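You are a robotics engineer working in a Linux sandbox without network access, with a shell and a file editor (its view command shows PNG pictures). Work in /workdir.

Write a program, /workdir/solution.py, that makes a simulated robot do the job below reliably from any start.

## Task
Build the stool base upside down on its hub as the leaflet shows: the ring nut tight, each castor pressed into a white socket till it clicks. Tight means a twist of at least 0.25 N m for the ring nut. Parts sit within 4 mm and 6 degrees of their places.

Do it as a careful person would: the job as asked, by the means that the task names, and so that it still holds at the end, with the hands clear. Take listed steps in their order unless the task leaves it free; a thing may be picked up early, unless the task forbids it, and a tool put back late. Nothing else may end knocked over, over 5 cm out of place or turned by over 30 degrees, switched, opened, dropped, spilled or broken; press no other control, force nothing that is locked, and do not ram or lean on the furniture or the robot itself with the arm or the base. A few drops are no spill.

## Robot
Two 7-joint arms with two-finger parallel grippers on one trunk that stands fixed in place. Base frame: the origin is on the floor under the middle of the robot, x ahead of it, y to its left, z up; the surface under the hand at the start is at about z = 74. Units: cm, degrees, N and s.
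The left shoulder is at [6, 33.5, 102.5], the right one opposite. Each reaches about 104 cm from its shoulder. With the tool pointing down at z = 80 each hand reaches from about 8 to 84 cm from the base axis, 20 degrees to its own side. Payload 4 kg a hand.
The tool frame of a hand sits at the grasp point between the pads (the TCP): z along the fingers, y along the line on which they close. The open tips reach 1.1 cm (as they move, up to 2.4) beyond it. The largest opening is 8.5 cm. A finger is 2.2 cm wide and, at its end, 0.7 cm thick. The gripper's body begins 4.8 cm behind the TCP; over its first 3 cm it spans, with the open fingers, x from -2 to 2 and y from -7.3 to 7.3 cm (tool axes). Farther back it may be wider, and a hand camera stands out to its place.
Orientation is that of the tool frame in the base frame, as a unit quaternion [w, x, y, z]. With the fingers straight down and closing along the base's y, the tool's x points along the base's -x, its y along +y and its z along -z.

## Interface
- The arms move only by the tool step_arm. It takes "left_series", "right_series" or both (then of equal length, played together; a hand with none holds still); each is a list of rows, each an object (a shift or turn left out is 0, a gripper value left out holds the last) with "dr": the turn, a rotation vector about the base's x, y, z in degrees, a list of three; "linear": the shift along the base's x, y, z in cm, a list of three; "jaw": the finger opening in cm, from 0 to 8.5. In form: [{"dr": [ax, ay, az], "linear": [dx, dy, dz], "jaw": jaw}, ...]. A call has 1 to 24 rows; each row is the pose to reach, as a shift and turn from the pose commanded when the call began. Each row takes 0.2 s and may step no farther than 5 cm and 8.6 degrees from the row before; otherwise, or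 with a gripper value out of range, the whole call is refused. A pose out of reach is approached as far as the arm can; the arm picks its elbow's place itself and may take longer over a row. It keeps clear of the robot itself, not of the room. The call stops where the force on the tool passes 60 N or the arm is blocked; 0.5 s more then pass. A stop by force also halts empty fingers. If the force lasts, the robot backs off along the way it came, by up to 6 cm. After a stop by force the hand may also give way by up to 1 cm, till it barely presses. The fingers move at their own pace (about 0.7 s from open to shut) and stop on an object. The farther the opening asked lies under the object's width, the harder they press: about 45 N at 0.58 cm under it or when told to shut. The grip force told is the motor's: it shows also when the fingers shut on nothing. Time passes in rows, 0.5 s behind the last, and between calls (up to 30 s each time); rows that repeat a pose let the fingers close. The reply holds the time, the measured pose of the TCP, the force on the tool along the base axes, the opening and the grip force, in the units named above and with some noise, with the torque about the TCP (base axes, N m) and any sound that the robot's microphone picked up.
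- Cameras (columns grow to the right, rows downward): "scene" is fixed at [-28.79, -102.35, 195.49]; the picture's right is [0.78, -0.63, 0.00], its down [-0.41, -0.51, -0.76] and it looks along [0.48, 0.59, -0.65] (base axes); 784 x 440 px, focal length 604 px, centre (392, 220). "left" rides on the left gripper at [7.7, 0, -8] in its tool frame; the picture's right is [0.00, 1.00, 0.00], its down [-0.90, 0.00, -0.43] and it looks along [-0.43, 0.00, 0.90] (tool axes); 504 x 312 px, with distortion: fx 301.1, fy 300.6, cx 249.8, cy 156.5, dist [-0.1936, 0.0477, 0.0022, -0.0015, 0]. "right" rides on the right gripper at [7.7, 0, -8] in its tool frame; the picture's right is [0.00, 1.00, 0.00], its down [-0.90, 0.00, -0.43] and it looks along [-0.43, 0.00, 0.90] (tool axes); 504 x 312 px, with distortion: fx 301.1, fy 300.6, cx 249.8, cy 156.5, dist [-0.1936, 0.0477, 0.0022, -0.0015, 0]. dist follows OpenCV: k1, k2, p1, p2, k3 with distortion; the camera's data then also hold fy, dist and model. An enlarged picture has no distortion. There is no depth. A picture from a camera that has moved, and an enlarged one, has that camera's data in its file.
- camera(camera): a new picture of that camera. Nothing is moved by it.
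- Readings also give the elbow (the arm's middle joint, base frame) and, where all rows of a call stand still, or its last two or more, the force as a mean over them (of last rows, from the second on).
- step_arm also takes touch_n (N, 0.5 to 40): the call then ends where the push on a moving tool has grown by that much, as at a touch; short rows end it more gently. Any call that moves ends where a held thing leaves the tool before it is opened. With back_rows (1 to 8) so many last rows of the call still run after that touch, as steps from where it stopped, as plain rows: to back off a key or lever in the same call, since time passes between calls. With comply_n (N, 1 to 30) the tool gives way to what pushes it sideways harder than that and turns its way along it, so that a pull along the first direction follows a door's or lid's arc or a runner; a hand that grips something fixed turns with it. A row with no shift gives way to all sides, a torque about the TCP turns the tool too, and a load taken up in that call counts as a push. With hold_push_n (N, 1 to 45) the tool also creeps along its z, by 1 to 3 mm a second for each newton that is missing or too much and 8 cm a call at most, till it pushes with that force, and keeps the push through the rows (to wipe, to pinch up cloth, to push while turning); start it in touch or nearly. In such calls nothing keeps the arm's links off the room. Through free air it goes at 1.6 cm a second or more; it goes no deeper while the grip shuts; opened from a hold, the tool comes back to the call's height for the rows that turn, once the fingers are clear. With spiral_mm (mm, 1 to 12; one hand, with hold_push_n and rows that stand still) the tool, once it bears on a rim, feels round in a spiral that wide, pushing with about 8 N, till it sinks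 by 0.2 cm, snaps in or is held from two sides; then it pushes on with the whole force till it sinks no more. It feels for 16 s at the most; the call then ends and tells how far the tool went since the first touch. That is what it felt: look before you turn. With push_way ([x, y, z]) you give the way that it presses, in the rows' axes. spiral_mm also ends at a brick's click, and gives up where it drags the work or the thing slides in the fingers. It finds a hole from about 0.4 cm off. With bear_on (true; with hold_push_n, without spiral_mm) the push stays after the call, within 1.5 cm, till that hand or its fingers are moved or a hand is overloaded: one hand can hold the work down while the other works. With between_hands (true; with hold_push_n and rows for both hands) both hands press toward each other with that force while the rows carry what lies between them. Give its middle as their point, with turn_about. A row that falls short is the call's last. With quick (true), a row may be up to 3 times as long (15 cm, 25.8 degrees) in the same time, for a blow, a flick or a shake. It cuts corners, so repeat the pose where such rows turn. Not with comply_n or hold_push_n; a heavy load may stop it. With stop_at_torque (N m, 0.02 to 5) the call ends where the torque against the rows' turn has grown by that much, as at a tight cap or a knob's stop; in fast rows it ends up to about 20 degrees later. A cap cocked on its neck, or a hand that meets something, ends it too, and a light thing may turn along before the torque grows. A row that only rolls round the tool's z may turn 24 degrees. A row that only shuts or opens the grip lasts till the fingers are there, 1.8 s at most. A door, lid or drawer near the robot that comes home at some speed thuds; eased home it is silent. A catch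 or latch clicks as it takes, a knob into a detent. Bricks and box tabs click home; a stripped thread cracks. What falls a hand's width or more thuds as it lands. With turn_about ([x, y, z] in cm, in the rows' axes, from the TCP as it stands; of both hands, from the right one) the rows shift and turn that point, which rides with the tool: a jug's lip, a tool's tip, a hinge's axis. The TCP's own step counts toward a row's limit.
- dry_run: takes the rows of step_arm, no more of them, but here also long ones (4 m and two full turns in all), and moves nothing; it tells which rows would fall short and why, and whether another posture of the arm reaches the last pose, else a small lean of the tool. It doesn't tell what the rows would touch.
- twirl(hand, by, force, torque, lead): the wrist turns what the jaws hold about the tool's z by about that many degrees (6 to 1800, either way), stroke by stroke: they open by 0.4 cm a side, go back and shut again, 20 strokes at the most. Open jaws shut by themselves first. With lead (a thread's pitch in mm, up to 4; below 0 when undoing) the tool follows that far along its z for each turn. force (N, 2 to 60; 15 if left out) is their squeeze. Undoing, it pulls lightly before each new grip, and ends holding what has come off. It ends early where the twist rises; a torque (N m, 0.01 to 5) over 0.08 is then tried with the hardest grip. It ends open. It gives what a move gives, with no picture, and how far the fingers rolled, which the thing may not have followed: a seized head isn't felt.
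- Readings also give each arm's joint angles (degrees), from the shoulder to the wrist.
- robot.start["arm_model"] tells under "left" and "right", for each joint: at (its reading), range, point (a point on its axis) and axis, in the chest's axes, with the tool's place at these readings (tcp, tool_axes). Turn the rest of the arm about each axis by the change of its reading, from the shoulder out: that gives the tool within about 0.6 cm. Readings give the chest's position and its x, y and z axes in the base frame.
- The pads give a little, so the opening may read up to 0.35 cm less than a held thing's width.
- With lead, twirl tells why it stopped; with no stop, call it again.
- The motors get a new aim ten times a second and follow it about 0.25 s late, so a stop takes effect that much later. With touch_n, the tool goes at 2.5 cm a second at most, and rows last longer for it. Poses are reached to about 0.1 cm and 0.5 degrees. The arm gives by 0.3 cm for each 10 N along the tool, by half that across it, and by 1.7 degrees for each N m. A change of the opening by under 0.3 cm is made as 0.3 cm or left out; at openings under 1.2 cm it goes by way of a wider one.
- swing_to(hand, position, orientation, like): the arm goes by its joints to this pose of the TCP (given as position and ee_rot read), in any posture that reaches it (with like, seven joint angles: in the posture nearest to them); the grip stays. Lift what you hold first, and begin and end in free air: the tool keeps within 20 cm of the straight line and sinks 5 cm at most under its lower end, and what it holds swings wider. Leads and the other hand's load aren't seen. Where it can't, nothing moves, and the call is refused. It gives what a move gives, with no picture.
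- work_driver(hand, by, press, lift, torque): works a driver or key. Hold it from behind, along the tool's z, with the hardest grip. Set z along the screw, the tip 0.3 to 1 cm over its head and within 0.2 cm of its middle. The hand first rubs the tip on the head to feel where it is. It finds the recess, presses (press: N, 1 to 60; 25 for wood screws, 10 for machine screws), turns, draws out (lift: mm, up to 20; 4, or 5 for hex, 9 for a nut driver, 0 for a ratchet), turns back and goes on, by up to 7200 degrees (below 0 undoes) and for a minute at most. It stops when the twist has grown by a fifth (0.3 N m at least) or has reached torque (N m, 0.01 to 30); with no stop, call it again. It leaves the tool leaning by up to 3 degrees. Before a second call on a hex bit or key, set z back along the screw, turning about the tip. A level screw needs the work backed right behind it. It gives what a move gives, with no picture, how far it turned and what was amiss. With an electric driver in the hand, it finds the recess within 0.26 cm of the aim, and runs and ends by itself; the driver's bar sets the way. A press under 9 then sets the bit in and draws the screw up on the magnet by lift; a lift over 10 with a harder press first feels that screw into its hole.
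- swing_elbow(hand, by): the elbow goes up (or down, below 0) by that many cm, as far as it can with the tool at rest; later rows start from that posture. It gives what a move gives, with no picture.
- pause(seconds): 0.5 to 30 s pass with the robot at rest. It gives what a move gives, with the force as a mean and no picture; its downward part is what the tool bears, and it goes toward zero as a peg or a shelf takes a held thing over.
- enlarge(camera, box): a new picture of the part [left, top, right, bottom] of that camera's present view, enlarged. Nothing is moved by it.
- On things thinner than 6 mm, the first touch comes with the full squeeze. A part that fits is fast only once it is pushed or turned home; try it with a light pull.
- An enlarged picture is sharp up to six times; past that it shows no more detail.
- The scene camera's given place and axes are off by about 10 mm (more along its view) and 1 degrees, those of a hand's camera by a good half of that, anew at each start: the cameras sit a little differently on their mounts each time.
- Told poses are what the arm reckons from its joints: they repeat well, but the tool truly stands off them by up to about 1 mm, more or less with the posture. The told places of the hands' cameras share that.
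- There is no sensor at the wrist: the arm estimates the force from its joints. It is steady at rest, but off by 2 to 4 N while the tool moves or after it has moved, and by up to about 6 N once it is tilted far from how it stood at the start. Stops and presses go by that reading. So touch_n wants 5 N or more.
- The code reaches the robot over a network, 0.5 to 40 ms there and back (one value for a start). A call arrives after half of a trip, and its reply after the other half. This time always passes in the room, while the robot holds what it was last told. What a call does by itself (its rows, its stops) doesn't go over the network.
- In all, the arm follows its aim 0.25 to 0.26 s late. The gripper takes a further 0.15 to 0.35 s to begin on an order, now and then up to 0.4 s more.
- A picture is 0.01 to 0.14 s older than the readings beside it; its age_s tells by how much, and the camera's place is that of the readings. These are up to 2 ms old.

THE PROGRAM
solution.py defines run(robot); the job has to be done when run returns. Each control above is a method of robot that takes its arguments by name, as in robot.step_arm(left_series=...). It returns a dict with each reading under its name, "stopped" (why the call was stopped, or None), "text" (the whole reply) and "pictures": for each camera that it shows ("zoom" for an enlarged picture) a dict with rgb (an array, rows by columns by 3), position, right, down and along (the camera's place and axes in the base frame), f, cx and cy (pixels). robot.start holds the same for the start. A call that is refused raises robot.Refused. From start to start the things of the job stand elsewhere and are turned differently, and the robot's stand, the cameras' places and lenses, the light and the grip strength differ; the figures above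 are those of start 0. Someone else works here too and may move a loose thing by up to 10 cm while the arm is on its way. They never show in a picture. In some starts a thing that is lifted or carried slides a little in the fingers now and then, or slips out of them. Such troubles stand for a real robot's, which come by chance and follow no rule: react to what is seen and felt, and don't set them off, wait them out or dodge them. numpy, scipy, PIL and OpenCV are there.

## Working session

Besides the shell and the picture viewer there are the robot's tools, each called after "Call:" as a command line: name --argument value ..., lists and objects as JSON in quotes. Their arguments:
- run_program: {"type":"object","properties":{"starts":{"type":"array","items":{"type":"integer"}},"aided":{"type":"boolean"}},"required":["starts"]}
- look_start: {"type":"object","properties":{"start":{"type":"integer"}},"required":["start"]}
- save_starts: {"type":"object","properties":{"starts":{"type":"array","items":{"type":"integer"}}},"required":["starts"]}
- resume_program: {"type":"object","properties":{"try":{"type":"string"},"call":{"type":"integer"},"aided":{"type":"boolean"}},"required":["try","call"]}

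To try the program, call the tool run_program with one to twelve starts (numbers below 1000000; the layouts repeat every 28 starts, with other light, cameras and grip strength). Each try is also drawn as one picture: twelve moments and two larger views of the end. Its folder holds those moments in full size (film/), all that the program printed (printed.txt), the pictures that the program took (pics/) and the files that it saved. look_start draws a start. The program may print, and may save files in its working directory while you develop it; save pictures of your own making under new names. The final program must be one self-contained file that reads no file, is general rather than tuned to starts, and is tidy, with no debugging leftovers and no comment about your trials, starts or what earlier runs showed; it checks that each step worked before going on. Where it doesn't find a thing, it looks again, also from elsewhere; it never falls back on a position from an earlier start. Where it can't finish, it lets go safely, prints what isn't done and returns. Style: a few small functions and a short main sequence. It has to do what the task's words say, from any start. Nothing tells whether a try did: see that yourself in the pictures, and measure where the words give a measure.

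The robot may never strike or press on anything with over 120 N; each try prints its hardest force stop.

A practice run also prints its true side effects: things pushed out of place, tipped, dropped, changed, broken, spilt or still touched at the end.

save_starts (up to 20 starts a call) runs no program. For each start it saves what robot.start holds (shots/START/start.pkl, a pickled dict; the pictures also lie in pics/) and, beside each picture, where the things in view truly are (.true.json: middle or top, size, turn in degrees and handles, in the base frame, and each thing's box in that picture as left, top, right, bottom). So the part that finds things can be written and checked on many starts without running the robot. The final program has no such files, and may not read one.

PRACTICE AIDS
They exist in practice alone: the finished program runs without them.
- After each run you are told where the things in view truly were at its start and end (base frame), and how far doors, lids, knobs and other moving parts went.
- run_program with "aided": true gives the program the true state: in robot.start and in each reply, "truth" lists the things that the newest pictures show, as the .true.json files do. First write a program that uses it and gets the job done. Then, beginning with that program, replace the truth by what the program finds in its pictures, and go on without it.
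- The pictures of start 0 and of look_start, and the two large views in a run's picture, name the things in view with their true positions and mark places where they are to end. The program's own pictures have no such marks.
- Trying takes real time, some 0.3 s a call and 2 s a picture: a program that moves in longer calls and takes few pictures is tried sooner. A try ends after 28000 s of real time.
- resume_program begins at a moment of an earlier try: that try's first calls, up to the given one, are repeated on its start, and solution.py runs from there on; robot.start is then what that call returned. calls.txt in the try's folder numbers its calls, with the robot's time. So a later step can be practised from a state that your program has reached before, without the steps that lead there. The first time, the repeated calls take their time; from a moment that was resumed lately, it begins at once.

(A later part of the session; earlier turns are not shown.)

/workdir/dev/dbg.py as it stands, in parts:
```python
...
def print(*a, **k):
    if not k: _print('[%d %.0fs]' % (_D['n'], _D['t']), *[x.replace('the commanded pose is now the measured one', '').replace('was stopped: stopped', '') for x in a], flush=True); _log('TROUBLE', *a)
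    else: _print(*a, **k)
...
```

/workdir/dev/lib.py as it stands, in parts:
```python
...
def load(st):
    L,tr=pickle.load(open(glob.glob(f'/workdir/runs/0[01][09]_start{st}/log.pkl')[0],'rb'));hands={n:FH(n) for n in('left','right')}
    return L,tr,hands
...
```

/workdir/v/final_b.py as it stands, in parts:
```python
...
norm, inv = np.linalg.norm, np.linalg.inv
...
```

```bash
cd /workdir; cat src/40_view.py; cat src/20_parts.py
```

```text
# ---------------------------------------------------------------- pictures

MARGIN = 32         # pixels of padding round the tables of a view


def colours_at(image, pixels):
    return cv2.remap(image, *np.float32(pixels).transpose(2, 0, 1), cv2.INTER_LINEAR, borderMode=cv2.BORDER_REPLICATE)


class View:
    """What a hand's camera shows, joined from enlarged pictures, with the fingers masked."""

    def __init__(self, hand, tiles):
        self.hand, self.tool, self.gap = hand, hand.pose, hand.gap
        self.screens = [(fingers(round(self.gap, 1)), self.tool)]
        self.told = frame(tiles[0]["position"], [tiles[0][key] for key in ("right", "down", "along")])
        self.f = tiles[0]["f"]
        corners = np.array([(np.array([(0, 0), t["rgb"].shape[1::-1]]) - (t["cx"], t["cy"])) * self.f / t["f"] for t in tiles])
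        self.centre = -corners[:, 0].min(0) - 0.5
        self.size = np.round(corners[:, 1].max(0) - corners[:, 0].min(0)).astype(int)
        rgb, shown = np.zeros((*self.size[::-1], 3), np.float32), np.zeros(self.size[::-1], bool)
        for tile in tiles:
            scale = self.f / tile["f"]
            warp = np.c_[scale * np.eye(2), self.centre - scale * (np.array([tile["cx"], tile["cy"]]) - 0.5)]
            part = cv2.warpAffine(np.dstack([tile["rgb"], np.ones(tile["rgb"].shape[:2])]).astype(np.float32), warp, self.size)
            new, part = part[..., 3] > 0.99, part[..., :3]
            both = shown & new & (part.min(2) > 15)
            rgb[new] = part[new] * (np.median(rgb[both] / part[both]) if both.any() else 1)
            shown |= new
        self.image = cv2.GaussianBlur(np.sqrt(rgb * 255), (0, 0), 1)
        self.shown = cv2.erode(shown.astype(np.uint8), np.ones((9, 9)), borderValue=0)
        self.clear, self.tables = self.shown.copy(), {}
        for piece in finger_corners(self.gap):
            outline = cv2.convexHull(self.pixels(put(inv(self.camera) @ self.tool, piece)).astype(np.int32))
            cv2.fillConvexPoly(self.clear, outline, 0)
            cv2.polylines(self.clear, [outline], True, 0, int(self.f / 50))

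    @property
    def camera(self):
        return self.told @ self.hand.mount

    def pixels(self, seen):
        """The pixels of points in the camera's frame."""
        return seen[..., :2] / np.maximum(seen[..., 2:], 1) * self.f + self.centre

    def project(self, T, edges):
        """For edge samples in the frame T: their pixels, the ways across them in the picture, and their places for the camera."""
        M = inv(self.camera) @ T
        seen = put(M, edges[:, :3])
        return self.pixels(seen), unit(np.cross(edges[:, 3:6] @ M[:3, :3].T, seen)[:, :2]), seen

    def sample(self, picture, points):
        """What a map of the view holds at these points of the room, and which of them are in clear sight."""
        u, v = np.clip(self.pixels(put(inv(self.camera), points)), 0, self.size - 1).astype(int).T
        return picture[v, u], self.clear[v, u] > 0

    def table(self, level):
        """Maps, at 1 / 2**level size, of the evidence in per cent for an edge in each of eight directions."""
        if level not in self.tables:
            image, fine = self.image, max(level - 2, 0)
            for _ in range(fine):
                image = cv2.pyrDown(image)
            gx, gy = (cv2.Sobel(image, -1, *k) / 8 for k in ((1, 0), (0, 1)))
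            xx, yy, xy = (gx * gx).sum(2), (gy * gy).sum(2), (gx * gy).sum(2)
            way, strength = np.arctan2(2 * xy, xx - yy) / 2, (xx + yy) / (xx + yy + 40)
            step = 2 ** (level - fine)
            edges = np.array([cv2.GaussianBlur(cv2.dilate(strength * np.cos(way - k * np.pi / 8) ** 8, np.ones((step + 1,) * 2))
                                               [::step, ::step], (0, 0), 0.7) for k in range(8)])
            evidence = (edges - edges.mean(0) - 0.04) * self.clear[::2 ** level, ::2 ** level]
            self.tables[level] = np.pad(np.int8(np.round(100 * evidence)), ((0, 0), (MARGIN, MARGIN), (MARGIN, MARGIN)))
        return self.tables[level]

    def lookup(self, seen, ways, tolerance):
        """The table for a tolerance in cm, its scale, and where in it edges at these places of the camera's frame fall."""
        level = int(np.clip(np.round(np.log2(tolerance * self.f / norm(seen[0].mean(0)))), 1, 5))
        table = self.table(level)
        u, v = np.moveaxis(self.pixels(seen) / 2 ** level + MARGIN + 0.5, -1, 0).astype(int)
        return table, 2 ** level, np.ravel_multi_index((ways, v, u), table.shape, mode="clip")

    def nearest_edges(self, at, across, reach):
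        """From each pixel, how far along its line the likeliest edge is, and how clear that is."""
        steps = np.arange(-reach - 2, reach + 3)
        line = at[:, None] + across[:, None] * steps[:, None]
        profile = sum(colours_at(self.image, line + aside * across[:, None, ::-1] * (1, -1)) for aside in (-1.5, 0, 1.5))
        slope = norm(profile[:, 2:] - profile[:, :-2], axis=2) / 6
        a, b, c = slope[:, :-2], slope[:, 1:-1], slope[:, 2:]
        off = steps[2:-2] + np.clip((a - c) / np.minimum(2 * (a - 2 * b + c), -1e-6), -0.5, 0.5)
        strength = np.where((b >= a) & (b >= c) & (b > 1.5), b / (b + 5), 0)
        best = np.arange(len(at)), (strength * np.exp(-(off / (0.7 * reach)) ** 2)).argmax(1)
        return off[best], strength[best]


# ---------------------------------------------------------------- finding things

@lru_cache(None)
def template(shape, sight):
    """Evenly spread samples (place, direction, length) of the outline that is seen from one side."""
    spacing = shape.radius / 25
    seen = shape.outline(shape.middle + 30 * SIGHTS[sight], spacing)
    picked = np.append(seen, 0)[np.linspace(0, len(seen) - 1, 96).astype(int)]
    return np.float32(np.c_[shape.edges[picked, :6], np.full(96, shape.edges[seen, 12].clip(spacing).sum() / 96)])


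def directions(along, seen):
    """Which of the eight directions in the picture edges have that run along these ways at these places of a camera's frame."""
    across = np.cross(along, seen)
    return np.round(np.arctan2(across[..., 1], across[..., 0]) * (8 / np.pi)).astype(int) % 8


def lookups(shape, poses, view, tolerance, stride=1):
    """A view's table at this tolerance, its scale, where in it the samples of each pose fall, and their weight."""
    M = inv(view.camera) @ poses
    middle, turn = put(M, shape.middle), M[:, :3, :3].transpose(0, 2, 1)
    sights, which = np.unique((-np.einsum("nij,nj->ni", turn, middle) @ SIGHTS.T).argmax(1), return_inverse=True)
    samples = np.array([template(shape, sight)[::stride] for sight in sights])[which]
    seen = put(M, samples[..., :3])
    return *view.lookup(seen, directions(samples[..., 3:6] @ turn, seen), tolerance), samples[:, 0, 6] * stride


def rate(shape, poses, views, tolerance):
    """The evidence for each pose in the views."""
    found = [lookups(shape, poses, view, tolerance) for view in views]
    return sum(table.take(index).sum(1) * weight for table, _, index, weight in found)


def scan(shape, turns, places, views, tolerance):
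    """The evidence for each of the turns at each place."""
    evidence = np.zeros((len(places), len(turns)), np.float32)
    cell = min(norm(view.camera[:3, 3] - places.mean(0)) for view in views) / 6
    cells = np.unique((places - places.min(0)) // cell, axis=0, return_inverse=True)[1].ravel()
    for k in range(cells.max() + 1):
        group = np.flatnonzero(cells == k)
        middle = places[group].mean(0)
        for view in views:
            pixels = view.pixels(put(inv(view.camera), np.vstack([middle, places[group]])))
            if (abs(pixels[0] / view.size - 0.5) < 0.6).all():
                table, scale, index, weight = lookups(shape, pose(middle) @ turns, view, tolerance, 2)
                shifts = np.round((pixels[1:] - pixels[0]) / scale).astype(int) @ (1, table.shape[2])
                shifts, which = np.unique(shifts, return_inverse=True)
                evidence[group] += np.array([table.take(index + shift, mode="clip").sum(1) * weight for shift in shifts])[which]
    return evidence


def settle(shape, poses, views, tolerance, plausible=lambda poses: 1):
    """The best pose that a random search finds round the given ones."""
    for size in tolerance * np.geomspace(1.3, 0.4, 5):
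        poses = poses[np.argsort(-rate(shape, poses, views, size) * plausible(poses))[:8]]
        steps = random.normal(size=(2, 240, 3)) * random.uniform(0.2, 1, (2, 240, 1)) * size
        steps[:, :8] = 0
        poses = poses[np.arange(240) % len(poses)] @ pose(shape.middle) @ pose(steps[0], steps[1] * 110 / shape.radius) @ pose(-shape.middle)
    return poses[np.argmax(rate(shape, poses, views, 0.4 * tolerance) * plausible(poses))]


def in_line(view, point, radius, things):
    """Those of the things that may hide a ball round a point."""
    eye = view.camera[:3, 3]
    middles = np.reshape([put(T, shape.middle) for shape, T in things], (-1, 3)) - eye
    along = np.clip(middles @ unit(point - eye), 0, norm(point - eye))
    return [thing for thing, off in zip(things, norm(middles - np.outer(along, unit(point - eye)), axis=1)) if off < radius + thing[0].radius]


def visible_edges(shape, T, view, others, spacing=None):
    """The samples of a shape's edges that are in the picture and hidden by nothing known."""
    eye = view.camera[:3, 3]
    local_eye = put(inv(T), eye)
    edges = shape.edges[shape.outline(local_eye, spacing or max(3 * norm(local_eye - shape.middle) / view.f, shape.radius / 45))]
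    u, v = np.clip(view.pixels(put(inv(view.camera) @ T, edges[:, :3])), 0, view.size - 1).astype(int).T
    edges = edges[view.shown[v, u] > 0]
    for other, place in [] if others is None else in_line(view, put(T, shape.middle), shape.radius, [*view.screens, *others]):
        edges = edges[~other.hides(put(inv(place) @ T, edges[:, :3]), put(inv(place), eye), 0.05)]
    return edges


def fit(shape, T, views, others=(), reach=0.25, trust=(1, 1, 1, 10, 10, 10), axes=np.eye(4)):
    """Draw a pose onto the edges of the views; also gives the share of its outline that lies on edges.

    The trust tells how far off it may be, in cm and degrees, along and about the given axes."""
    prior, axes = T, np.kron(np.eye(2), axes[:3, :3])
    stiffness = axes @ np.diag(1 / np.square(trust)) @ axes.T
    for turn, span in enumerate(reach * 0.7 ** np.arange(7)):
        if turn % 4 == 0:
            samples = [(view, edges) for view in views if len(edges := visible_edges(shape, T, view, others)) > 5]
        middle = put(T, shape.middle)
        H, g = stiffness.copy(), stiffness @ np.r_[put(prior, shape.middle) - middle, turn_between(T, prior)]
        hits = []
        for view, edges in samples:
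            at, across, seen = view.project(T, edges)
            pixel = seen[:, 2] / view.f
            steps = max(3, int(span / pixel.mean()))
            off, strength = view.nearest_edges(at, across, steps)
            normal = np.c_[across, -np.sum(across * seen[:, :2], 1) / seen[:, 2]] @ view.camera[:3, :3].T
            J = np.c_[normal, np.radians(np.cross(put(T, edges[:, :3]) - middle, normal))]
            weight = strength / (1 + (off / (0.3 * steps)) ** 2) ** 2 / (pixel + 0.04) ** 2
            H, g = H + J.T @ (J * weight[:, None]), g + J.T @ (weight * off * pixel)
            hits += list((abs(off) < np.maximum(1.3, 0.04 / pixel)) & (strength > 0.3))
        step = np.linalg.solve(H, g)
        T = pose(step[:3]) @ turned_about(T, middle, step[3:])
    return T, float(sum(hits)) / (len(hits) + 5)


def best(fits):
    return max(fits, key=lambda found: found[1])


def track(shape, T, views, others, trust, axes=np.eye(4)):
    """Like fit, but first searches at random all round the pose, two or three times as far as it is trusted."""
    trust, middle, guides = np.array(trust, float), put(T, shape.middle), []
    for view in views:
        if len(edges := visible_edges(shape, T, view, others)) > 5:
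            edges, M = edges[::len(edges) // 100 + 1], inv(view.camera) @ T
            guides.append((view, edges[:, :3], directions(edges[:, 3:6] @ M[:3, :3].T, put(M, edges[:, :3]))))
    steps, spread = np.zeros((1, 6)), max(*trust[:3], *np.radians(trust[3:]) * shape.radius / 2)
    for size in np.geomspace(1.3, 0.07 / spread, 6):
        steps = np.vstack([steps, steps[np.arange(700) % len(steps)] + random.normal(size=(700, 6)) * size])
        poses = pose(middle) @ pose((steps * trust)[:, :3] @ axes[:3, :3].T, (steps * trust)[:, 3:] @ axes[:3, :3].T) @ pose(-middle) @ T
        evidence = -0.6 * len(guides) * np.sum(steps ** 2, 1)
        for view, points, ways in guides:
            table, _, index = view.lookup(put(inv(view.camera) @ poses, points), ways, 0.55 * size * spread)
            evidence += table.take(index).mean(1)
        order = np.argsort(-evidence)[:30]
        steps = steps[order]
    return best(fit(shape, start, views, others, reach, trust, axes) for start, reach in ((poses[order[0]], 0.12), (T, 0.3)))


def aligned(view, shape, T, others, trust=0.2):
    """A view shifted so that it shows a shape just at this pose, if it shows it at all."""
    seen, support = track(shape, T, [view], others, (trust, trust, trust, 0.1, 0.1, 0.1))
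    view = copy(view)
    if support > 0.4:
        view.told = pose((T - seen)[:3, 3]) @ view.told
    return view


def lattice(low, high, step):
    return np.stack(np.meshgrid(*[np.arange(a, b + 1e-6, step) for a, b in zip(low, high)]), -1).reshape(-1, 3)


def pads_seen(view):
    """The middle of the finger pads in a view's camera frame, or None where they don't stand out."""
    pads = Shape(*map(hull, finger_corners(view.gap)[::4]))
    fits = [fit(pads, view.tool @ pose(shift * Z), [view], None, 0.2, (1, 1, 1, 0.3, 0.3, 0.3)) for shift in (-0.3, 0, 0.3)]
    T, support = best(fits)
    return put(inv(view.camera), T[:3, 3]) if support > 0.7 else None


def calibrate(hub, sightings):
    """Set the cameras' mounts so that the sightings (view, pose) of the hub and of the pads agree; gives the hub's pose."""
    hands = list({view.hand: None for view, _ in sightings})
    hubs, pads = [(view, inv(view.camera) @ T) for view, T in sightings], []

    def unpack(x):
        return hub @ pose(x[:3], (0, 0, x[3])), dict(zip(hands, (pose(m[:3], m[3:]) for m in x[4:].reshape(-1, 6))))

    def errors(x):
        (true_hub, mounts), rows = unpack(x), [x[4:] / 0.6]
        for view, seen in hubs:
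            T = view.told @ mounts[view.hand] @ seen
            rows += [(T - true_hub)[:3, 3] / 0.06, turn_between(true_hub, T) / 0.25]
        return np.concatenate(rows + [(put(view.told @ mounts[view.hand], seen) - view.tool[:3, 3]) / 0.05 for view, seen in pads])
    for first in (True, False):
        hub, mounts = unpack(least_squares(errors, np.zeros(4 + 6 * len(hands)), loss="soft_l1").x)
        for hand in hands:
            hand.mount = mounts[hand]
        pads = [(view, seen) for view, _ in hubs if first and (seen := pads_seen(view)) is not None]
    return hub


# ---------------------------------------------------------------- the kit, its jig and the gripper

BOARD, TABLE = -4.1, -5.0       # heights in the hub's frame, which sits in the middle of its slotted face
TENON, BOSS = 3.04, np.array([16.0, 0, 2.43])   # radius of a seated leg's tip; the mouth of its bore, in its frame
SURFACE = 74.0                  # about how high the table is
PLAY = 1.3                      # how much wider than a part the fingers open
NUT_LOOSE, NUT_HOME = 2.73, 2.0                 # heights of the ring nut's middle: on the thread's start, and on the plate
WHEEL = np.array([1.29, 0, 2.7])                # a castor's axle, from the underside of its stem's collar


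def disc(radius, low, high, bore=0.0):
    return lathe([(bore, low), (radius, low), (radius, high), (bore, high)])


def hub_shape():
    arc = np.radians(np.linspace(6.7, 65.3, 11))
    slot = [(4.06, -0.61), (4.06, -1.07), (3.02, -1.07), (3.02, 1.07), (4.06, 1.07), (4.06, 0.61)]
    fifth = np.pad(np.vstack([slot, 5.2 * np.c_[np.cos(arc), np.sin(arc)]]), ((0, 0), (0, 1)))
    distance, edges = prism(put(spin(Z, 72 * np.arange(5)), fifth).reshape(-1, 3)[:, :2], BOARD, 0)
    return Shape((distance, edges[edges[:, 2] > -3.2]),
                 lathe([(1.86, -0.2), (2.29, -0.2), (2.29, 2.86), (2.05, 3.1), (1.86, 3.1)]))


def leg_shape():
    def section(x, half, top, low):
        rim = ((half, top), (half, (top + 2 * low) / 3), (0.68 * half, low + 0.1), (0, low))
        return [(x, side * y, z) for side in (-1, 1) for y, z in rim]
    head = [(x, side * y, z) for side in (-1, 1) for x, y, z in
            ((0, 1.03, 0), (1, 1.03, 0), (0, 1.03, -3.1), (1, 1.03, -3.1), (0.1, 0.9, -3.36), (0.9, 0.9, -3.36))]
    knee = section(4.85, 1.5, 0.255, -3.22)
    boss = lathe([(0, -3.18), (1.3, -3.18), (1.545, -2.88), (1.545, 0), (0.93, 0), (0.83, -0.1), (0.83, -2.2), (0, -2.2)])
    return Shape(hull(head), box((0.9, 2.35), (-0.58, 0.58), (-3.36, 0)), hull(section(2.25, 1.5, 0, -3.36) + knee),
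                 hull(knee + section(15.1, 1.08, 2.24, -0.54)), placed(boss, pose(BOSS)), grain=0.6)


def nut_shape():
    a = np.radians(np.arange(0, 360, 5))
    r = 3.0 + 0.12 * np.cos(6 * a) - 0.03 * np.cos(12 * a)
    return Shape(prism(np.c_[r * np.cos(a), r * np.sin(a)], -0.9, 0.9, 2.34), disc(2.6, -0.9, 0.9, 2.34), grain=0.5)


def castor_solids():
    """The wheels, and the neck and stem."""
    axle = pose(WHEEL, (90, 0, 0))
    tyre = lathe([(1.55, 0.71), (2.0, 0.71), (2.0, 1.93), (1.83, 2.1), (1.55, 2.1)])
    stem = lathe([(0, -1.9), (0.37, -1.9), (0.52, -1.6), (0.52, 0), (0.9, 0), (0.9, 0.32), (0, 0.32)])
    return ([placed(tyre, axle), placed(tyre, axle @ spin(X, 180)), placed(disc(1.56, -2.13, 2.13), axle), placed(disc(1.8, -0.8, 0.8), axle)],
            [disc(0.71, 0.3, 2.9), stem])


def plate_shape():
    return Shape(lathe([(2.33, 0), (5, 0), (5, 0.25), (2.83, 0.25), (2.83, 1.12), (2.33, 1.12)], 64), grain=0.6)


def socket_shape():
    return Shape(lathe([(0.54, -1.99), (0.69, -1.99), (0.8, -1.82), (0.8, 0), (1.15, 0), (1.15, 0.41), (0.7, 0.41), (0.54, 0.25)]), grain=0.3)


WHEELS, STEM = (Shape(*solids) for solids in castor_solids())
HUB, SEATS = hub_shape(), spin(Z, 72 * np.arange(5)) @ pose(TENON * X)
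RAIL_HOLES = np.array([(x, y, BOARD) for y, xs in ((-42.5, (-17.2, -10, -2.8)), (-35.2, (-17.2, -10))) for x in xs])


def jig():
    """The table and the fixed things on it, as (shape, pose in the hub's frame)."""
    ground = Shape(box((-19.5, 22.2), (-44.7, 45), (-2, 0)), box((-25, 45), (-100, 80), (-5, TABLE - BOARD)))
    cradle = Shape(box((-1.6, 1.6), (-2.6, 2.6), (0, 3.25)), box((-1.6, 1.6), (1.9, 2.6), (0, 3.95)),
                   box((-1.6, 1.6), (-2.6, -1.9), (0, 3.95)))
    block, peg = Shape(box((-1.8, 1.8), (-1.5, 1.5), (0, 2.7))), Shape(disc(0.42, 0, 1))
    bush = Shape(prism([(-1.3, -1.5), (1.3, -1.5), (1.3, 1.5), (-1.3, 1.5)], 0, 2.1, 0.7))
    bar, post = Shape(box((1.2, 6), (-1.5, 1.5), (0, 2.1))), Shape(disc(1.8, -1, 2.8))
    return [(ground, pose(BOARD * Z)), (post, pose()),
            *((bush, T) for T in pose(RAIL_HOLES)), *((bar, T) for T in pose(RAIL_HOLES[[0, 1, 3]])),
            *((cradle, spin(Z, 72 * k) @ pose((19, 0, BOARD))) for k in range(5)),
            *((block, pose((6.1 * k - 17.25, 40, BOARD))) for k in range(5)),
            *((peg, pose((5.7, 4.3 * k - 42.7, BOARD))) for k in range(5))]


def surroundings():
    """Where the leaflet's stand and the laundry are beyond the board, in the hub's frame: the hands keep out of there."""
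    leaflet = hull([(x, y, z) for y in (-34, 38) for x, z in ((23.2, TABLE), (45, TABLE), (31, 23), (45, 23))])
    laundry = hull([(x, y, z) for x in (-22, 22) for y, z in ((-60.5, TABLE), (-61, TABLE + 2), (-66, 5), (-100, 5), (-100, TABLE))])
    return Shape(leaflet), Shape(laundry), Shape(box((26, 45), (-100, -47), (TABLE, 3)))


JIG, SURROUNDINGS = jig(), surroundings()


def tip_reach(gap):
    """How far the finger tips stand beyond the TCP at this opening."""
    return np.sqrt(5.7 ** 2 - (gap / 2 - 0.5) ** 2) - 3.25


def finger_corners(gap):
    """The corners of the convex pieces of both fingers, in the tool's frame."""
    y, tip = gap / 2, tip_reach(gap)
    elbow_y, elbow_z = 6.3 + 0.12 * gap, -6.6 - 0.25 * gap
    pad = [(x * w, y + d, tip - z) for x in (-1, 1) for d in (0, 0.66) for w, z in ((0.75, 0), (1, 0.11), (1.1, 0.36), (1.1, 3.75))]
    back = [(x, y + d, tip + z) for x in (-0.75, 0.75) for d, z in ((0.6, -0.65), (1.15, -0.65), (1.3, -1.1), (1.3, -4), (0.6, -4))]
    knuckle = [(x, y + d, tip + z) for x in (-1.5, 1.5) for d, z in ((0.1, -3.9), (1.5, -3.9), (3.1, -4.7), (3.1, -5.6), (0.1, -5.6))]
    links = [(x, *yz) for x in (-1.95, 1.95) for yz in
             ((y + 0.1, tip - 5.6), (y + 3.1, tip - 5.3), (elbow_y, elbow_z), (elbow_y - 1, elbow_z - 0.8), (0.5, -8))]
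    return [np.array(piece) * (1, side, 1) for side in (-1, 1) for piece in (pad, back, knuckle, links)]


@lru_cache(None)
def fingers(gap):
    return Shape(*map(hull, finger_corners(gap)), grain=0.55)


def hand_points(gap):
    """Points all over the gripper, its camera and the wrist, in the tool's frame."""
    points = fingers(round(gap, 1)).skin
    return np.vstack([points[(points[:, 2] > -3.5) | (np.arange(len(points)) % 3 == 0)], WRIST.skin])


WRIST = Shape(box((-1.5, 1.5), (-4.2, 4.2), (-10.5, -4.8)), disc(3.8, -20, -10.4), disc(4.8, -35.5, -20),
              box((-5.5, -3.1), (-1.7, 1.7), (-12, -8.4)), box((3.7, 7.8), (-4.6, 4.6), (-16.5, -14)),
              hull([(x, y, z) for y in (-1.7, 1.7) for x, z in ((6.4, -9.6), (8.9, -8.5), (9.9, -10.7), (7.7, -11.8), (3.7, -12.4))]),
              grain=1.5)
ELBOW_ROOM = Shape(box((-10, 15), (-13, 13), (-45, 7)))     # what one hand leaves free round the other
```

```bash
cd /workdir; cat > dev/sheet.py <<'EOF'
import sys, os, cv2, numpy as np, glob
run, out = sys.argv[1], sys.argv[2]
ims=[]
for n in sys.argv[3:]:
    f=f'/workdir/runs/{run}/pics/{int(n):03d}_zoom.png'
    if not os.path.exists(f):
        print('no',f); continue
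    im=cv2.imread(f); s=min(420/im.shape[1],300/im.shape[0]); im=cv2.resize(im,None,fx=s,fy=s,interpolation=cv2.INTER_AREA)
    c=np.zeros((300,420,3),np.uint8); c[:im.shape[0],:im.shape[1]]=im
    cv2.putText(c,n,(5,20),0,0.7,(0,255,255),2); ims.append(c)
while len(ims)%4: ims.append(np.zeros_like(ims[0]))
cv2.imwrite(out,np.vstack([np.hstack(ims[i:i+4]) for i in range(0,len(ims),4)]))
EOF
ls runs/043_start145/pics/*.png | sed 's/.*\///; s/_zoom.png//' | sort -n | tr '\n' ' ' | cut -c1-1500; cat runs/043_start145/pics/005_zoom.json
```

```text
000_left.png 000_right.png 000_scene.png 005 006 007 008 012 013 014 015 020 021 022 023 028 029 030 031 037 038 039 040 045 046 047 048 053 054 055 056 062 063 064 065 069 070 071 072 076 077 078 079 082 083 084 085 090 091 092 093 097 098 099 100 103 104 105 106 110 111 112 113 117 119 124 125 126 127 129 141 142 143 144 146 147 148 149 153 154 155 156 158 165 166 167 168 170 171 172 173 179 180 181 182 184 189 190 191 192 196 197 198 199 202 203 204 205 210 211 212 213 215 216 217 218 230 231 232 233 235 236 237 238 241 242 243 244 246 253 254 255 256 258 259 260 261 266 267 268 269 271 283 284 285 286 288 289 290 291 297 298 299 300 302 308 309 310 311 313 314 315 316 322 323 324 325 327 340 341 342 343 345 346 347 348 352 353 354 355 357 363 364 365 366 368 369 370 371 377 378 379 380 382 383 384 385 397 398 399 400 402 403 404 405 410 411 412 413 416 422 423 424 425 427 428 429 430 437 438 439 440 442 453 454 455 456 458 459 460 461 466 467 468 469 471 478 479 480 481 483 484 485 486 491 492 493 494 496 508 509 510 511 513 516 517 518 519 521 527 528 529 530 532 546 547 548 549 551 556 557 558 559 561 572 573 574 575 577 583 584 585 586 588 594 595 596 597 599 604 605 606 607 609 629 630 631 632 634 637 638 639 640 642 648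 649 650 651 653 659 660 661 662 664 676 677 678 679 681 684 685 686 687 689 696 697 698 699 701 707 708 709 710 712 729 730 731 732 734 737 738 739 740 742 748 749 750 751 753 759 760 761 762 764 777 778 779 780 782 792 793 794 795 797 809 810 811 812
{"position": [67.82, 2.96, 117.81], "right": [0.0037, -1.0, -0.0013], "down": [-0.9961, -0.0038, 0.088], "along": [-0.0881, 0.0009, -0.9961], "f": 470.9, "cx": 476.3, "cy": 300.1, "age_s": 0.027}
```

```bash
cd /workdir; cat > dev/sheet.py <<'EOF'
"""sheet.py run out list | n n n : joins tiles that start at picture n"""
import sys, os, cv2, json, numpy as np, glob
run, out = sys.argv[1], sys.argv[2]
d=f'/workdir/runs/{run}/pics/'
ns=sorted(int(os.path.basename(f).split('_')[0]) for f in glob.glob(d+'*_zoom.png'))
groups=[]
for n in ns:
    j=json.load(open(d+f'{n:03d}_zoom.json'))
    if groups and groups[-1][-1][0]==n-1 and np.linalg.norm(np.subtract(groups[-1][-1][1]['position'],j['position']))<0.3: groups[-1].append((n,j))
    else: groups.append([(n,j)])
if sys.argv[3]=='list':
    a,b=map(int,sys.argv[4:6])
    for g in groups:
        if a<=g[0][0]<=b: print(g[0][0],len(g),g[0][1]['position'],g[0][1]['along'])
    sys.exit()
W,H=int(os.environ.get('W',520)),int(os.environ.get('H',400)); C=int(os.environ.get('C',3))
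ims=[]
for n in map(int,sys.argv[3:]):
    g=[g for g in groups if g[0][0]==n][0]
    f=g[0][1]['f']; T=[(cv2.imread(d+f'{k:03d}_zoom.png'),j) for k,j in g]
    cs=np.array([(np.array([(0,0),im.shape[1::-1]])-(j['cx'],j['cy']))*f/j['f'] for im,j in T])
    lo,hi=cs[:,0].min(0),cs[:,1].max(0); s=min(W/(hi-lo)[0],H/(hi-lo)[1])
    c=np.zeros((H,W,3),np.uint8)
    for (im,j),(p,q) in zip(T,cs):
        p,q=np.round((p-lo)*s).astype(int),np.round((q-lo)*s).astype(int); q=np.minimum(q,(W,H))
        c[p[1]:q[1],p[0]:q[0]]=cv2.resize(im,tuple(int(v) for v in q-p),interpolation=cv2.INTER_AREA)
    cv2.putText(c,str(n),(5,20),0,0.7,(0,255,255),2); ims.append(c)
while len(ims)%C and len(ims)>C: ims.append(np.zeros_like(ims[0]))
cv2.imwrite(out,np.vstack([np.hstack(ims[i:i+C]) for i in range(0,len(ims),C)]))
EOF
python3 dev/sheet.py 043_start145 x list 115 690
```

```text
117 1 [52.75, 42.5, 112.67] [0.2539, -0.7892, -0.5591]
119 1 [52.67, -47.25, 112.62] [0.2547, 0.7856, -0.5639]
124 4 [56.48, 17.05, 93.0] [-0.0146, 0.4264, -0.9045]
129 1 [52.67, -47.25, 112.62] [0.2548, 0.7855, -0.5639]
141 4 [68.2, -3.41, 94.01] [-0.3523, 0.2451, -0.9032]
146 4 [52.67, -47.25, 112.61] [0.2547, 0.7855, -0.5639]
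153 4 [68.1, -3.51, 91.37] [-0.3437, 0.2577, -0.903]
158 1 [52.67, -47.25, 112.61] [0.2547, 0.7856, -0.5639]
165 4 [68.11, -3.51, 93.33] [-0.3388, 0.2497, -0.9071]
170 4 [52.67, -47.25, 112.61] [0.2547, 0.7856, -0.5639]
179 4 [62.56, 22.25, 95.06] [-0.0077, 0.1755, -0.9844]
184 1 [52.67, -47.25, 112.61] [0.2547, 0.7856, -0.5639]
189 4 [46.02, 39.27, 107.81] [0.4306, -0.2514, -0.8668]
196 4 [52.99, 13.32, 107.85] [0.2471, 0.4296, -0.8685]
202 4 [65.79, 29.75, 112.73] [-0.0867, -0.0024, -0.9962]
210 4 [49.33, 15.06, 95.24] [0.0258, -0.002, -0.9996]
215 4 [52.67, -47.25, 112.62] [0.2547, 0.7855, -0.5639]
230 4 [63.93, -5.54, 96.13] [-0.1402, -0.1068, -0.9844]
235 4 [52.67, -47.25, 112.61] [0.2547, 0.7856, -0.5639]
241 4 [64.05, -5.38, 93.54] [-0.143, -0.1155, -0.983]
246 1 [52.67, -47.25, 112.61] [0.2547, 0.7856, -0.5639]
253 4 [64.07, -5.51, 95.51] [-0.1465, -0.1065, -0.9835]
258 4 [52.67, -47.25, 112.61] [0.2547, 0.7855, -0.5639]
266 4 [55.02, 16.42, 88.54] [-0.049, 0.8129, -0.5803]
271 1 [52.67, -47.25, 112.61] [0.2547, 0.7856, -0.5639]
283 4 [65.53, -2.91, 89.31] [0.824, 0.0016, -0.5666]
288 4 [52.67, -47.25, 112.61] [0.2547, 0.7855, -0.5639]
297 4 [65.72, -2.94, 86.05] [0.8635, -0.0044, -0.5043]
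302 1 [52.67, -47.25, 112.61] [0.2547, 0.7855, -0.5639]
308 4 [65.79, -3.09, 88.05] [0.8632, 0.0072, -0.5047]
313 4 [52.67, -47.25, 112.61] [0.2547, 0.7856, -0.5639]
322 4 [81.22, 22.06, 94.2] [-0.2413, 0.094, -0.9659]
327 1 [52.67, -47.25, 112.62] [0.2547, 0.7856, -0.5639]
340 4 [67.92, -1.38, 94.3] [0.1301, 0.4062, -0.9045]
345 4 [52.67, -47.26, 112.62] [0.2548, 0.7855, -0.5639]
352 4 [68.06, -1.61, 91.81] [0.13, 0.4195, -0.8984]
357 1 [52.68, -47.24, 112.61] [0.2546, 0.7856, -0.5639]
363 4 [68.12, -1.51, 93.77] [0.1297, 0.4223, -0.8971]
368 4 [52.67, -47.25, 112.62] [0.2547, 0.7855, -0.5639]
377 4 [73.91, 16.04, 89.75] [0.4495, -0.5416, -0.7104]
382 4 [52.67, -47.25, 112.62] [0.2547, 0.7856, -0.5639]
397 4 [66.93, -1.21, 89.32] [0.2574, -0.7833, -0.5659]
402 4 [52.67, -47.25, 112.61] [0.2547, 0.7855, -0.5639]
410 4 [66.98, -1.21, 86.69] [0.2615, -0.784, -0.5629]
416 1 [52.67, -47.25, 112.61] [0.2547, 0.7856, -0.5639]
422 4 [66.98, -1.34, 88.6] [0.2618, -0.7838, -0.5631]
427 4 [52.67, -47.25, 112.61] [0.2547, 0.7855, -0.5639]
437 4 [52.6, -18.2, 91.67] [-0.0737, -0.4326, -0.8985]
442 1 [52.67, 42.49, 112.72] [0.2578, -0.7872, -0.5603]
453 4 [66.73, 4.8, 95.81] [0.0431, -0.4304, -0.9016]
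458 4 [52.67, 42.49, 112.72] [0.2578, -0.7871, -0.5603]
466 4 [66.7, 4.96, 93.13] [0.0354, -0.4368, -0.8989]
471 1 [52.69, 42.49, 112.71] [0.2578, -0.7872, -0.5603]
478 4 [66.77, 4.93, 95.46] [0.033, -0.4366, -0.8991]
483 4 [52.69, 42.49, 112.71] [0.2578, -0.7872, -0.5603]
491 4 [73.08, -29.66, 91.61] [-0.4353, -0.007, -0.9002]
496 1 [52.69, 42.49, 112.71] [0.2578, -0.7872, -0.5603]
508 4 [74.13, -6.79, 95.89] [-0.3694, 0.2157, -0.9039]
513 1 [52.69, 42.49, 112.71] [0.2578, -0.7872, -0.5603]
516 4 [74.08, -6.76, 93.25] [-0.3728, 0.2142, -0.9029]
521 1 [52.69, 42.49, 112.71] [0.2578, -0.7872, -0.5603]
527 4 [74.14, -6.74, 97.58] [-0.3736, 0.2131, -0.9028]
532 1 [52.69, 42.49, 112.71] [0.2578, -0.7872, -0.5603]
546 4 [73.15, 2.36, 96.96] [-0.3215, -0.3036, -0.8969]
551 1 [52.69, 42.49, 112.71] [0.2578, -0.7872, -0.5603]
556 4 [79.36, -35.14, 95.97] [0.069, -0.0401, -0.9968]
561 1 [52.69, 42.5, 112.71] [0.2578, -0.7872, -0.5603]
572 4 [88.18, -2.09, 99.27] [0.0662, 0.0158, -0.9977]
577 1 [52.68, 42.5, 112.71] [0.2579, -0.7871, -0.5603]
583 4 [88.12, -2.39, 96.75] [0.0682, 0.0194, -0.9975]
588 1 [52.69, 42.49, 112.71] [0.2578, -0.7872, -0.5603]
594 4 [88.11, -2.36, 101.1] [0.0689, 0.0135, -0.9975]
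599 1 [52.69, 42.49, 112.71] [0.2578, -0.7872, -0.5603]
604 4 [72.72, -43.98, 88.24] [0.7701, 0.2892, -0.5686]
609 1 [52.69, 42.49, 112.71] [0.2578, -0.7872, -0.5603]
629 4 [63.57, 9.12, 91.46] [0.6991, 0.4328, -0.5693]
634 1 [52.69, 42.49, 112.71] [0.2578, -0.7872, -0.5603]
637 4 [63.81, 8.98, 88.91] [0.6972, 0.4314, -0.5726]
642 1 [52.69, 42.49, 112.71] [0.2578, -0.7872, -0.5603]
648 4 [63.8, 8.93, 93.44] [0.6933, 0.4339, -0.5753]
653 1 [52.69, 42.49, 112.71] [0.2578, -0.7872, -0.5603]
659 4 [75.81, -32.24, 95.19] [-0.0988, 0.1473, -0.9841]
664 1 [52.68, 42.5, 112.71] [0.2578, -0.7872, -0.5603]
676 4 [75.86, -16.78, 98.42] [-0.0943, -0.1542, -0.9836]
681 1 [52.69, 42.49, 112.71] [0.2578, -0.7872, -0.5603]
684 4 [75.62, -16.7, 95.82] [-0.0987, -0.1668, -0.9811]
689 1 [52.69, 42.49, 112.71] [0.2578, -0.7872, -0.5603]
```

```bash
cd /workdir; python3 dev/sheet.py 043_start145 v/a.png 230 241 253 235 246 258 288 313 368
```

```text
(no output)
```

View /workdir/v/a.png

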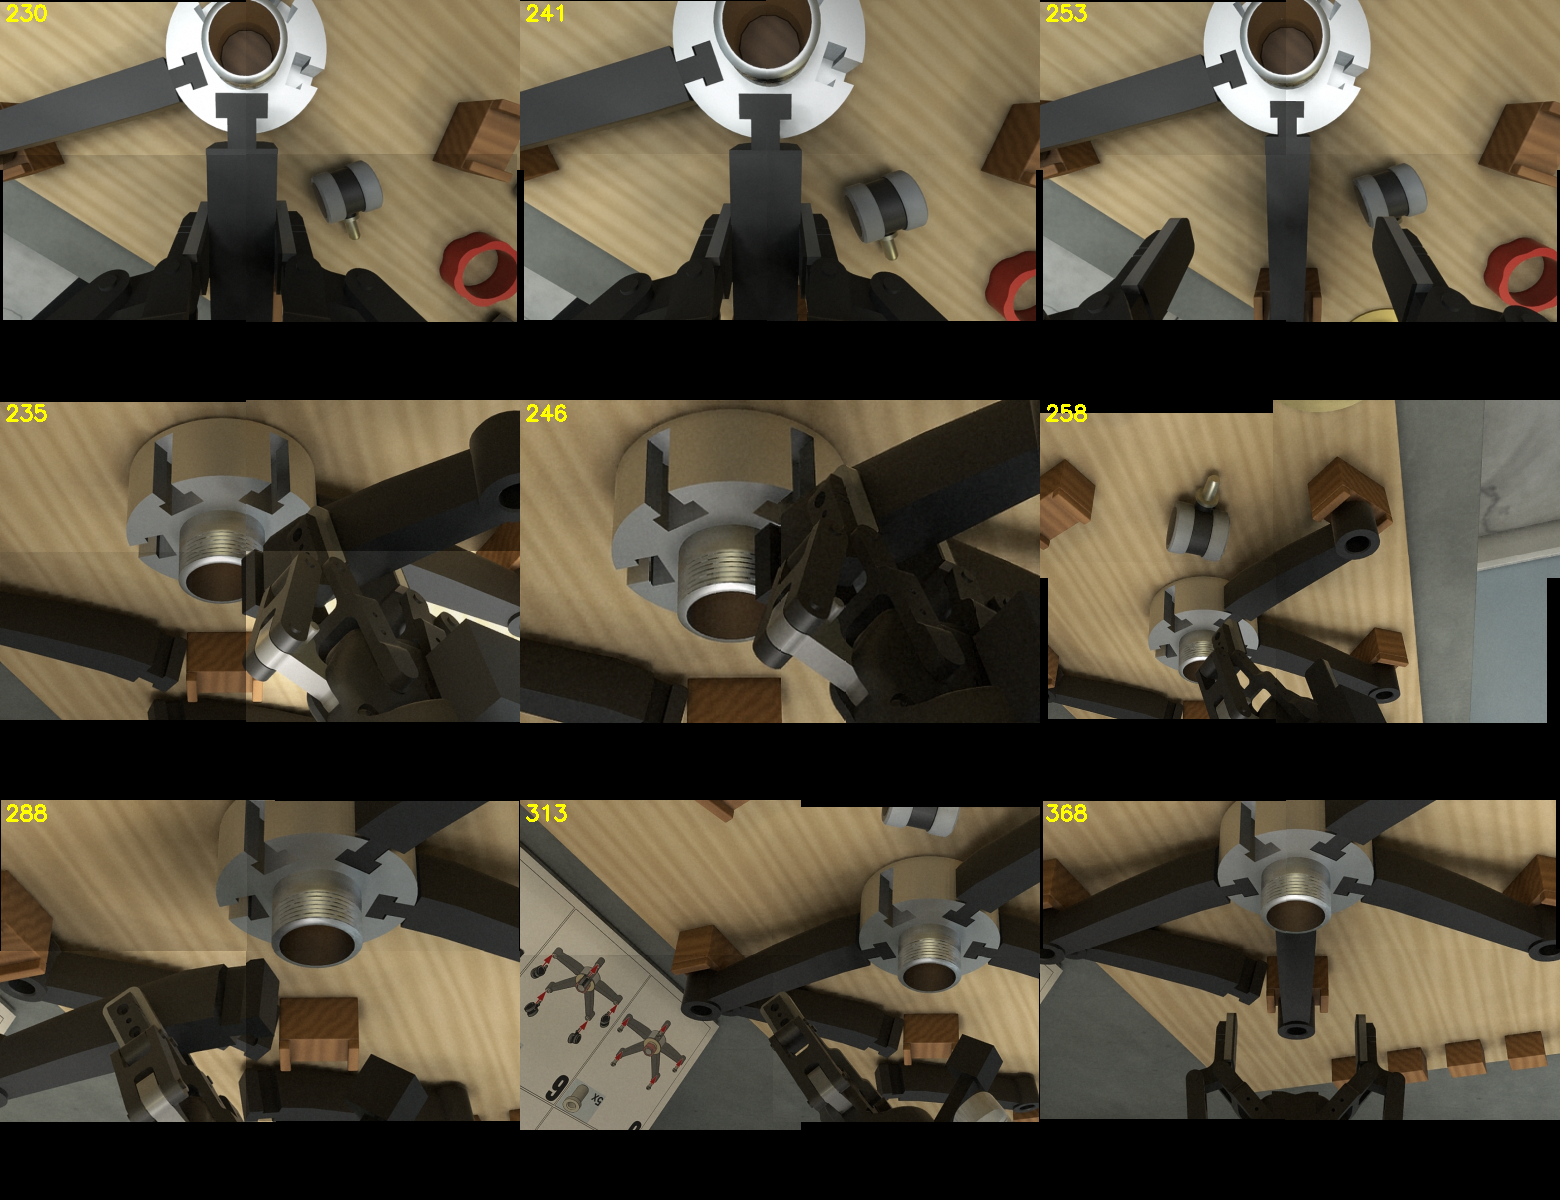

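```bash
cd /workdir; python3 dev/sheet.py 043_start145 x list 690 2000 | awk '$2==4'; python3 dev/sheet.py 043_start145 v/a.png 427 458 478 483 508 527 532 546 551
```

```text
696 4 [75.71, -16.57, 100.14] [-0.106, -0.1832, -0.9773]
707 4 [71.76, -48.56, 87.42] [0.7665, -0.3033, -0.5661]
729 4 [52.8, -3.13, 91.59] [-0.0527, 0.814, -0.5785]
737 4 [53.04, -3.13, 89.2] [-0.048, 0.8117, -0.5821]
748 4 [52.97, -3.12, 93.58] [-0.042, 0.8134, -0.5802]
759 4 [73.93, -58.82, 91.69] [0.1381, 0.4103, -0.9015]
777 4 [49.52, 5.2, 90.26] [0.0849, -0.4349, -0.8965]
792 4 [50.47, -3.69, 95.26] [0.2214, -0.0535, -0.9737]
809 4 [57.57, -25.2, 88.53] [-0.4164, 0.8417, -0.3437]
817 4 [57.63, -25.15, 86.05] [-0.4168, 0.8401, -0.3472]
828 4 [57.56, -25.08, 90.47] [-0.4172, 0.8402, -0.3463]
838 4 [54.74, -53.46, 94.14] [-0.0441, 0.3814, -0.9234]
859 4 [75.07, -9.24, 87.42] [0.8774, 0.4721, -0.0862]
868 4 [75.04, -9.33, 84.95] [0.8782, 0.4696, -0.0904]
886 4 [66.63, -30.81, 86.24] [0.2362, -0.861, -0.4504]
903 4 [71.95, 9.68, 101.01] [0.1714, 0.5421, -0.8227]
908 4 [52.69, 42.51, 112.71] [0.2578, -0.7872, -0.5603]
914 4 [71.96, 9.38, 98.64] [0.1734, 0.5396, -0.8239]
919 4 [52.7, 42.51, 112.71] [0.2578, -0.7872, -0.5603]
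932 4 [61.33, -26.1, 91.68] [-0.0139, -0.6481, -0.7614]
952 4 [42.98, -28.06, 107.66] [0.4315, 0.2516, -0.8662]
958 4 [49.93, -2.07, 107.72] [0.25, -0.4357, -0.8646]
964 4 [62.83, -18.45, 112.63] [-0.0898, -0.0038, -0.996]
972 4 [53.54, -12.72, 94.14] [0.1106, -0.082, -0.9905]
988 4 [63.74, -16.86, 92.35] [0.7998, -0.3577, -0.4821]
996 4 [63.58, -16.65, 89.86] [0.8003, -0.3668, -0.4744]
1010 4 [69.19, -48.18, 90.83] [-0.4304, -0.2481, -0.8679]
1027 4 [45.39, 1.19, 89.34] [0.4098, -0.2398, -0.8801]
1041 4 [50.57, -1.8, 94.94] [0.3826, -0.2199, -0.8974]
1058 4 [54.72, -4.3, 90.74] [-0.1652, 0.9192, -0.3574]
1063 4 [52.68, 42.51, 112.72] [0.2578, -0.7872, -0.5603]
1069 4 [54.63, -4.07, 88.56] [-0.16, 0.9166, -0.3666]
1074 4 [52.68, 42.51, 112.72] [0.2578, -0.7872, -0.5603]
1087 4 [58.89, -21.29, 91.85] [0.2947, 0.3771, -0.878]
1103 4 [58.46, -15.46, 89.03] [0.0019, -0.511, -0.8597]
1117 4 [58.36, -25.98, 94.95] [-0.0021, 0.4312, -0.9023]
1133 4 [59.7, -24.16, 90.72] [-0.5589, 0.7494, -0.3551]
1142 4 [59.38, -24.56, 88.27] [-0.5658, 0.7447, -0.354]
1155 4 [59.0, -24.72, 90.94] [-0.5343, 0.7602, -0.3695]
1163 4 [58.9, -24.75, 89.09] [-0.5306, 0.7557, -0.3839]
1178 4 [56.21, -25.89, 91.75] [-0.3352, 0.858, -0.3891]
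1186 4 [56.22, -24.93, 89.79] [-0.3307, 0.8629, -0.3822]
```

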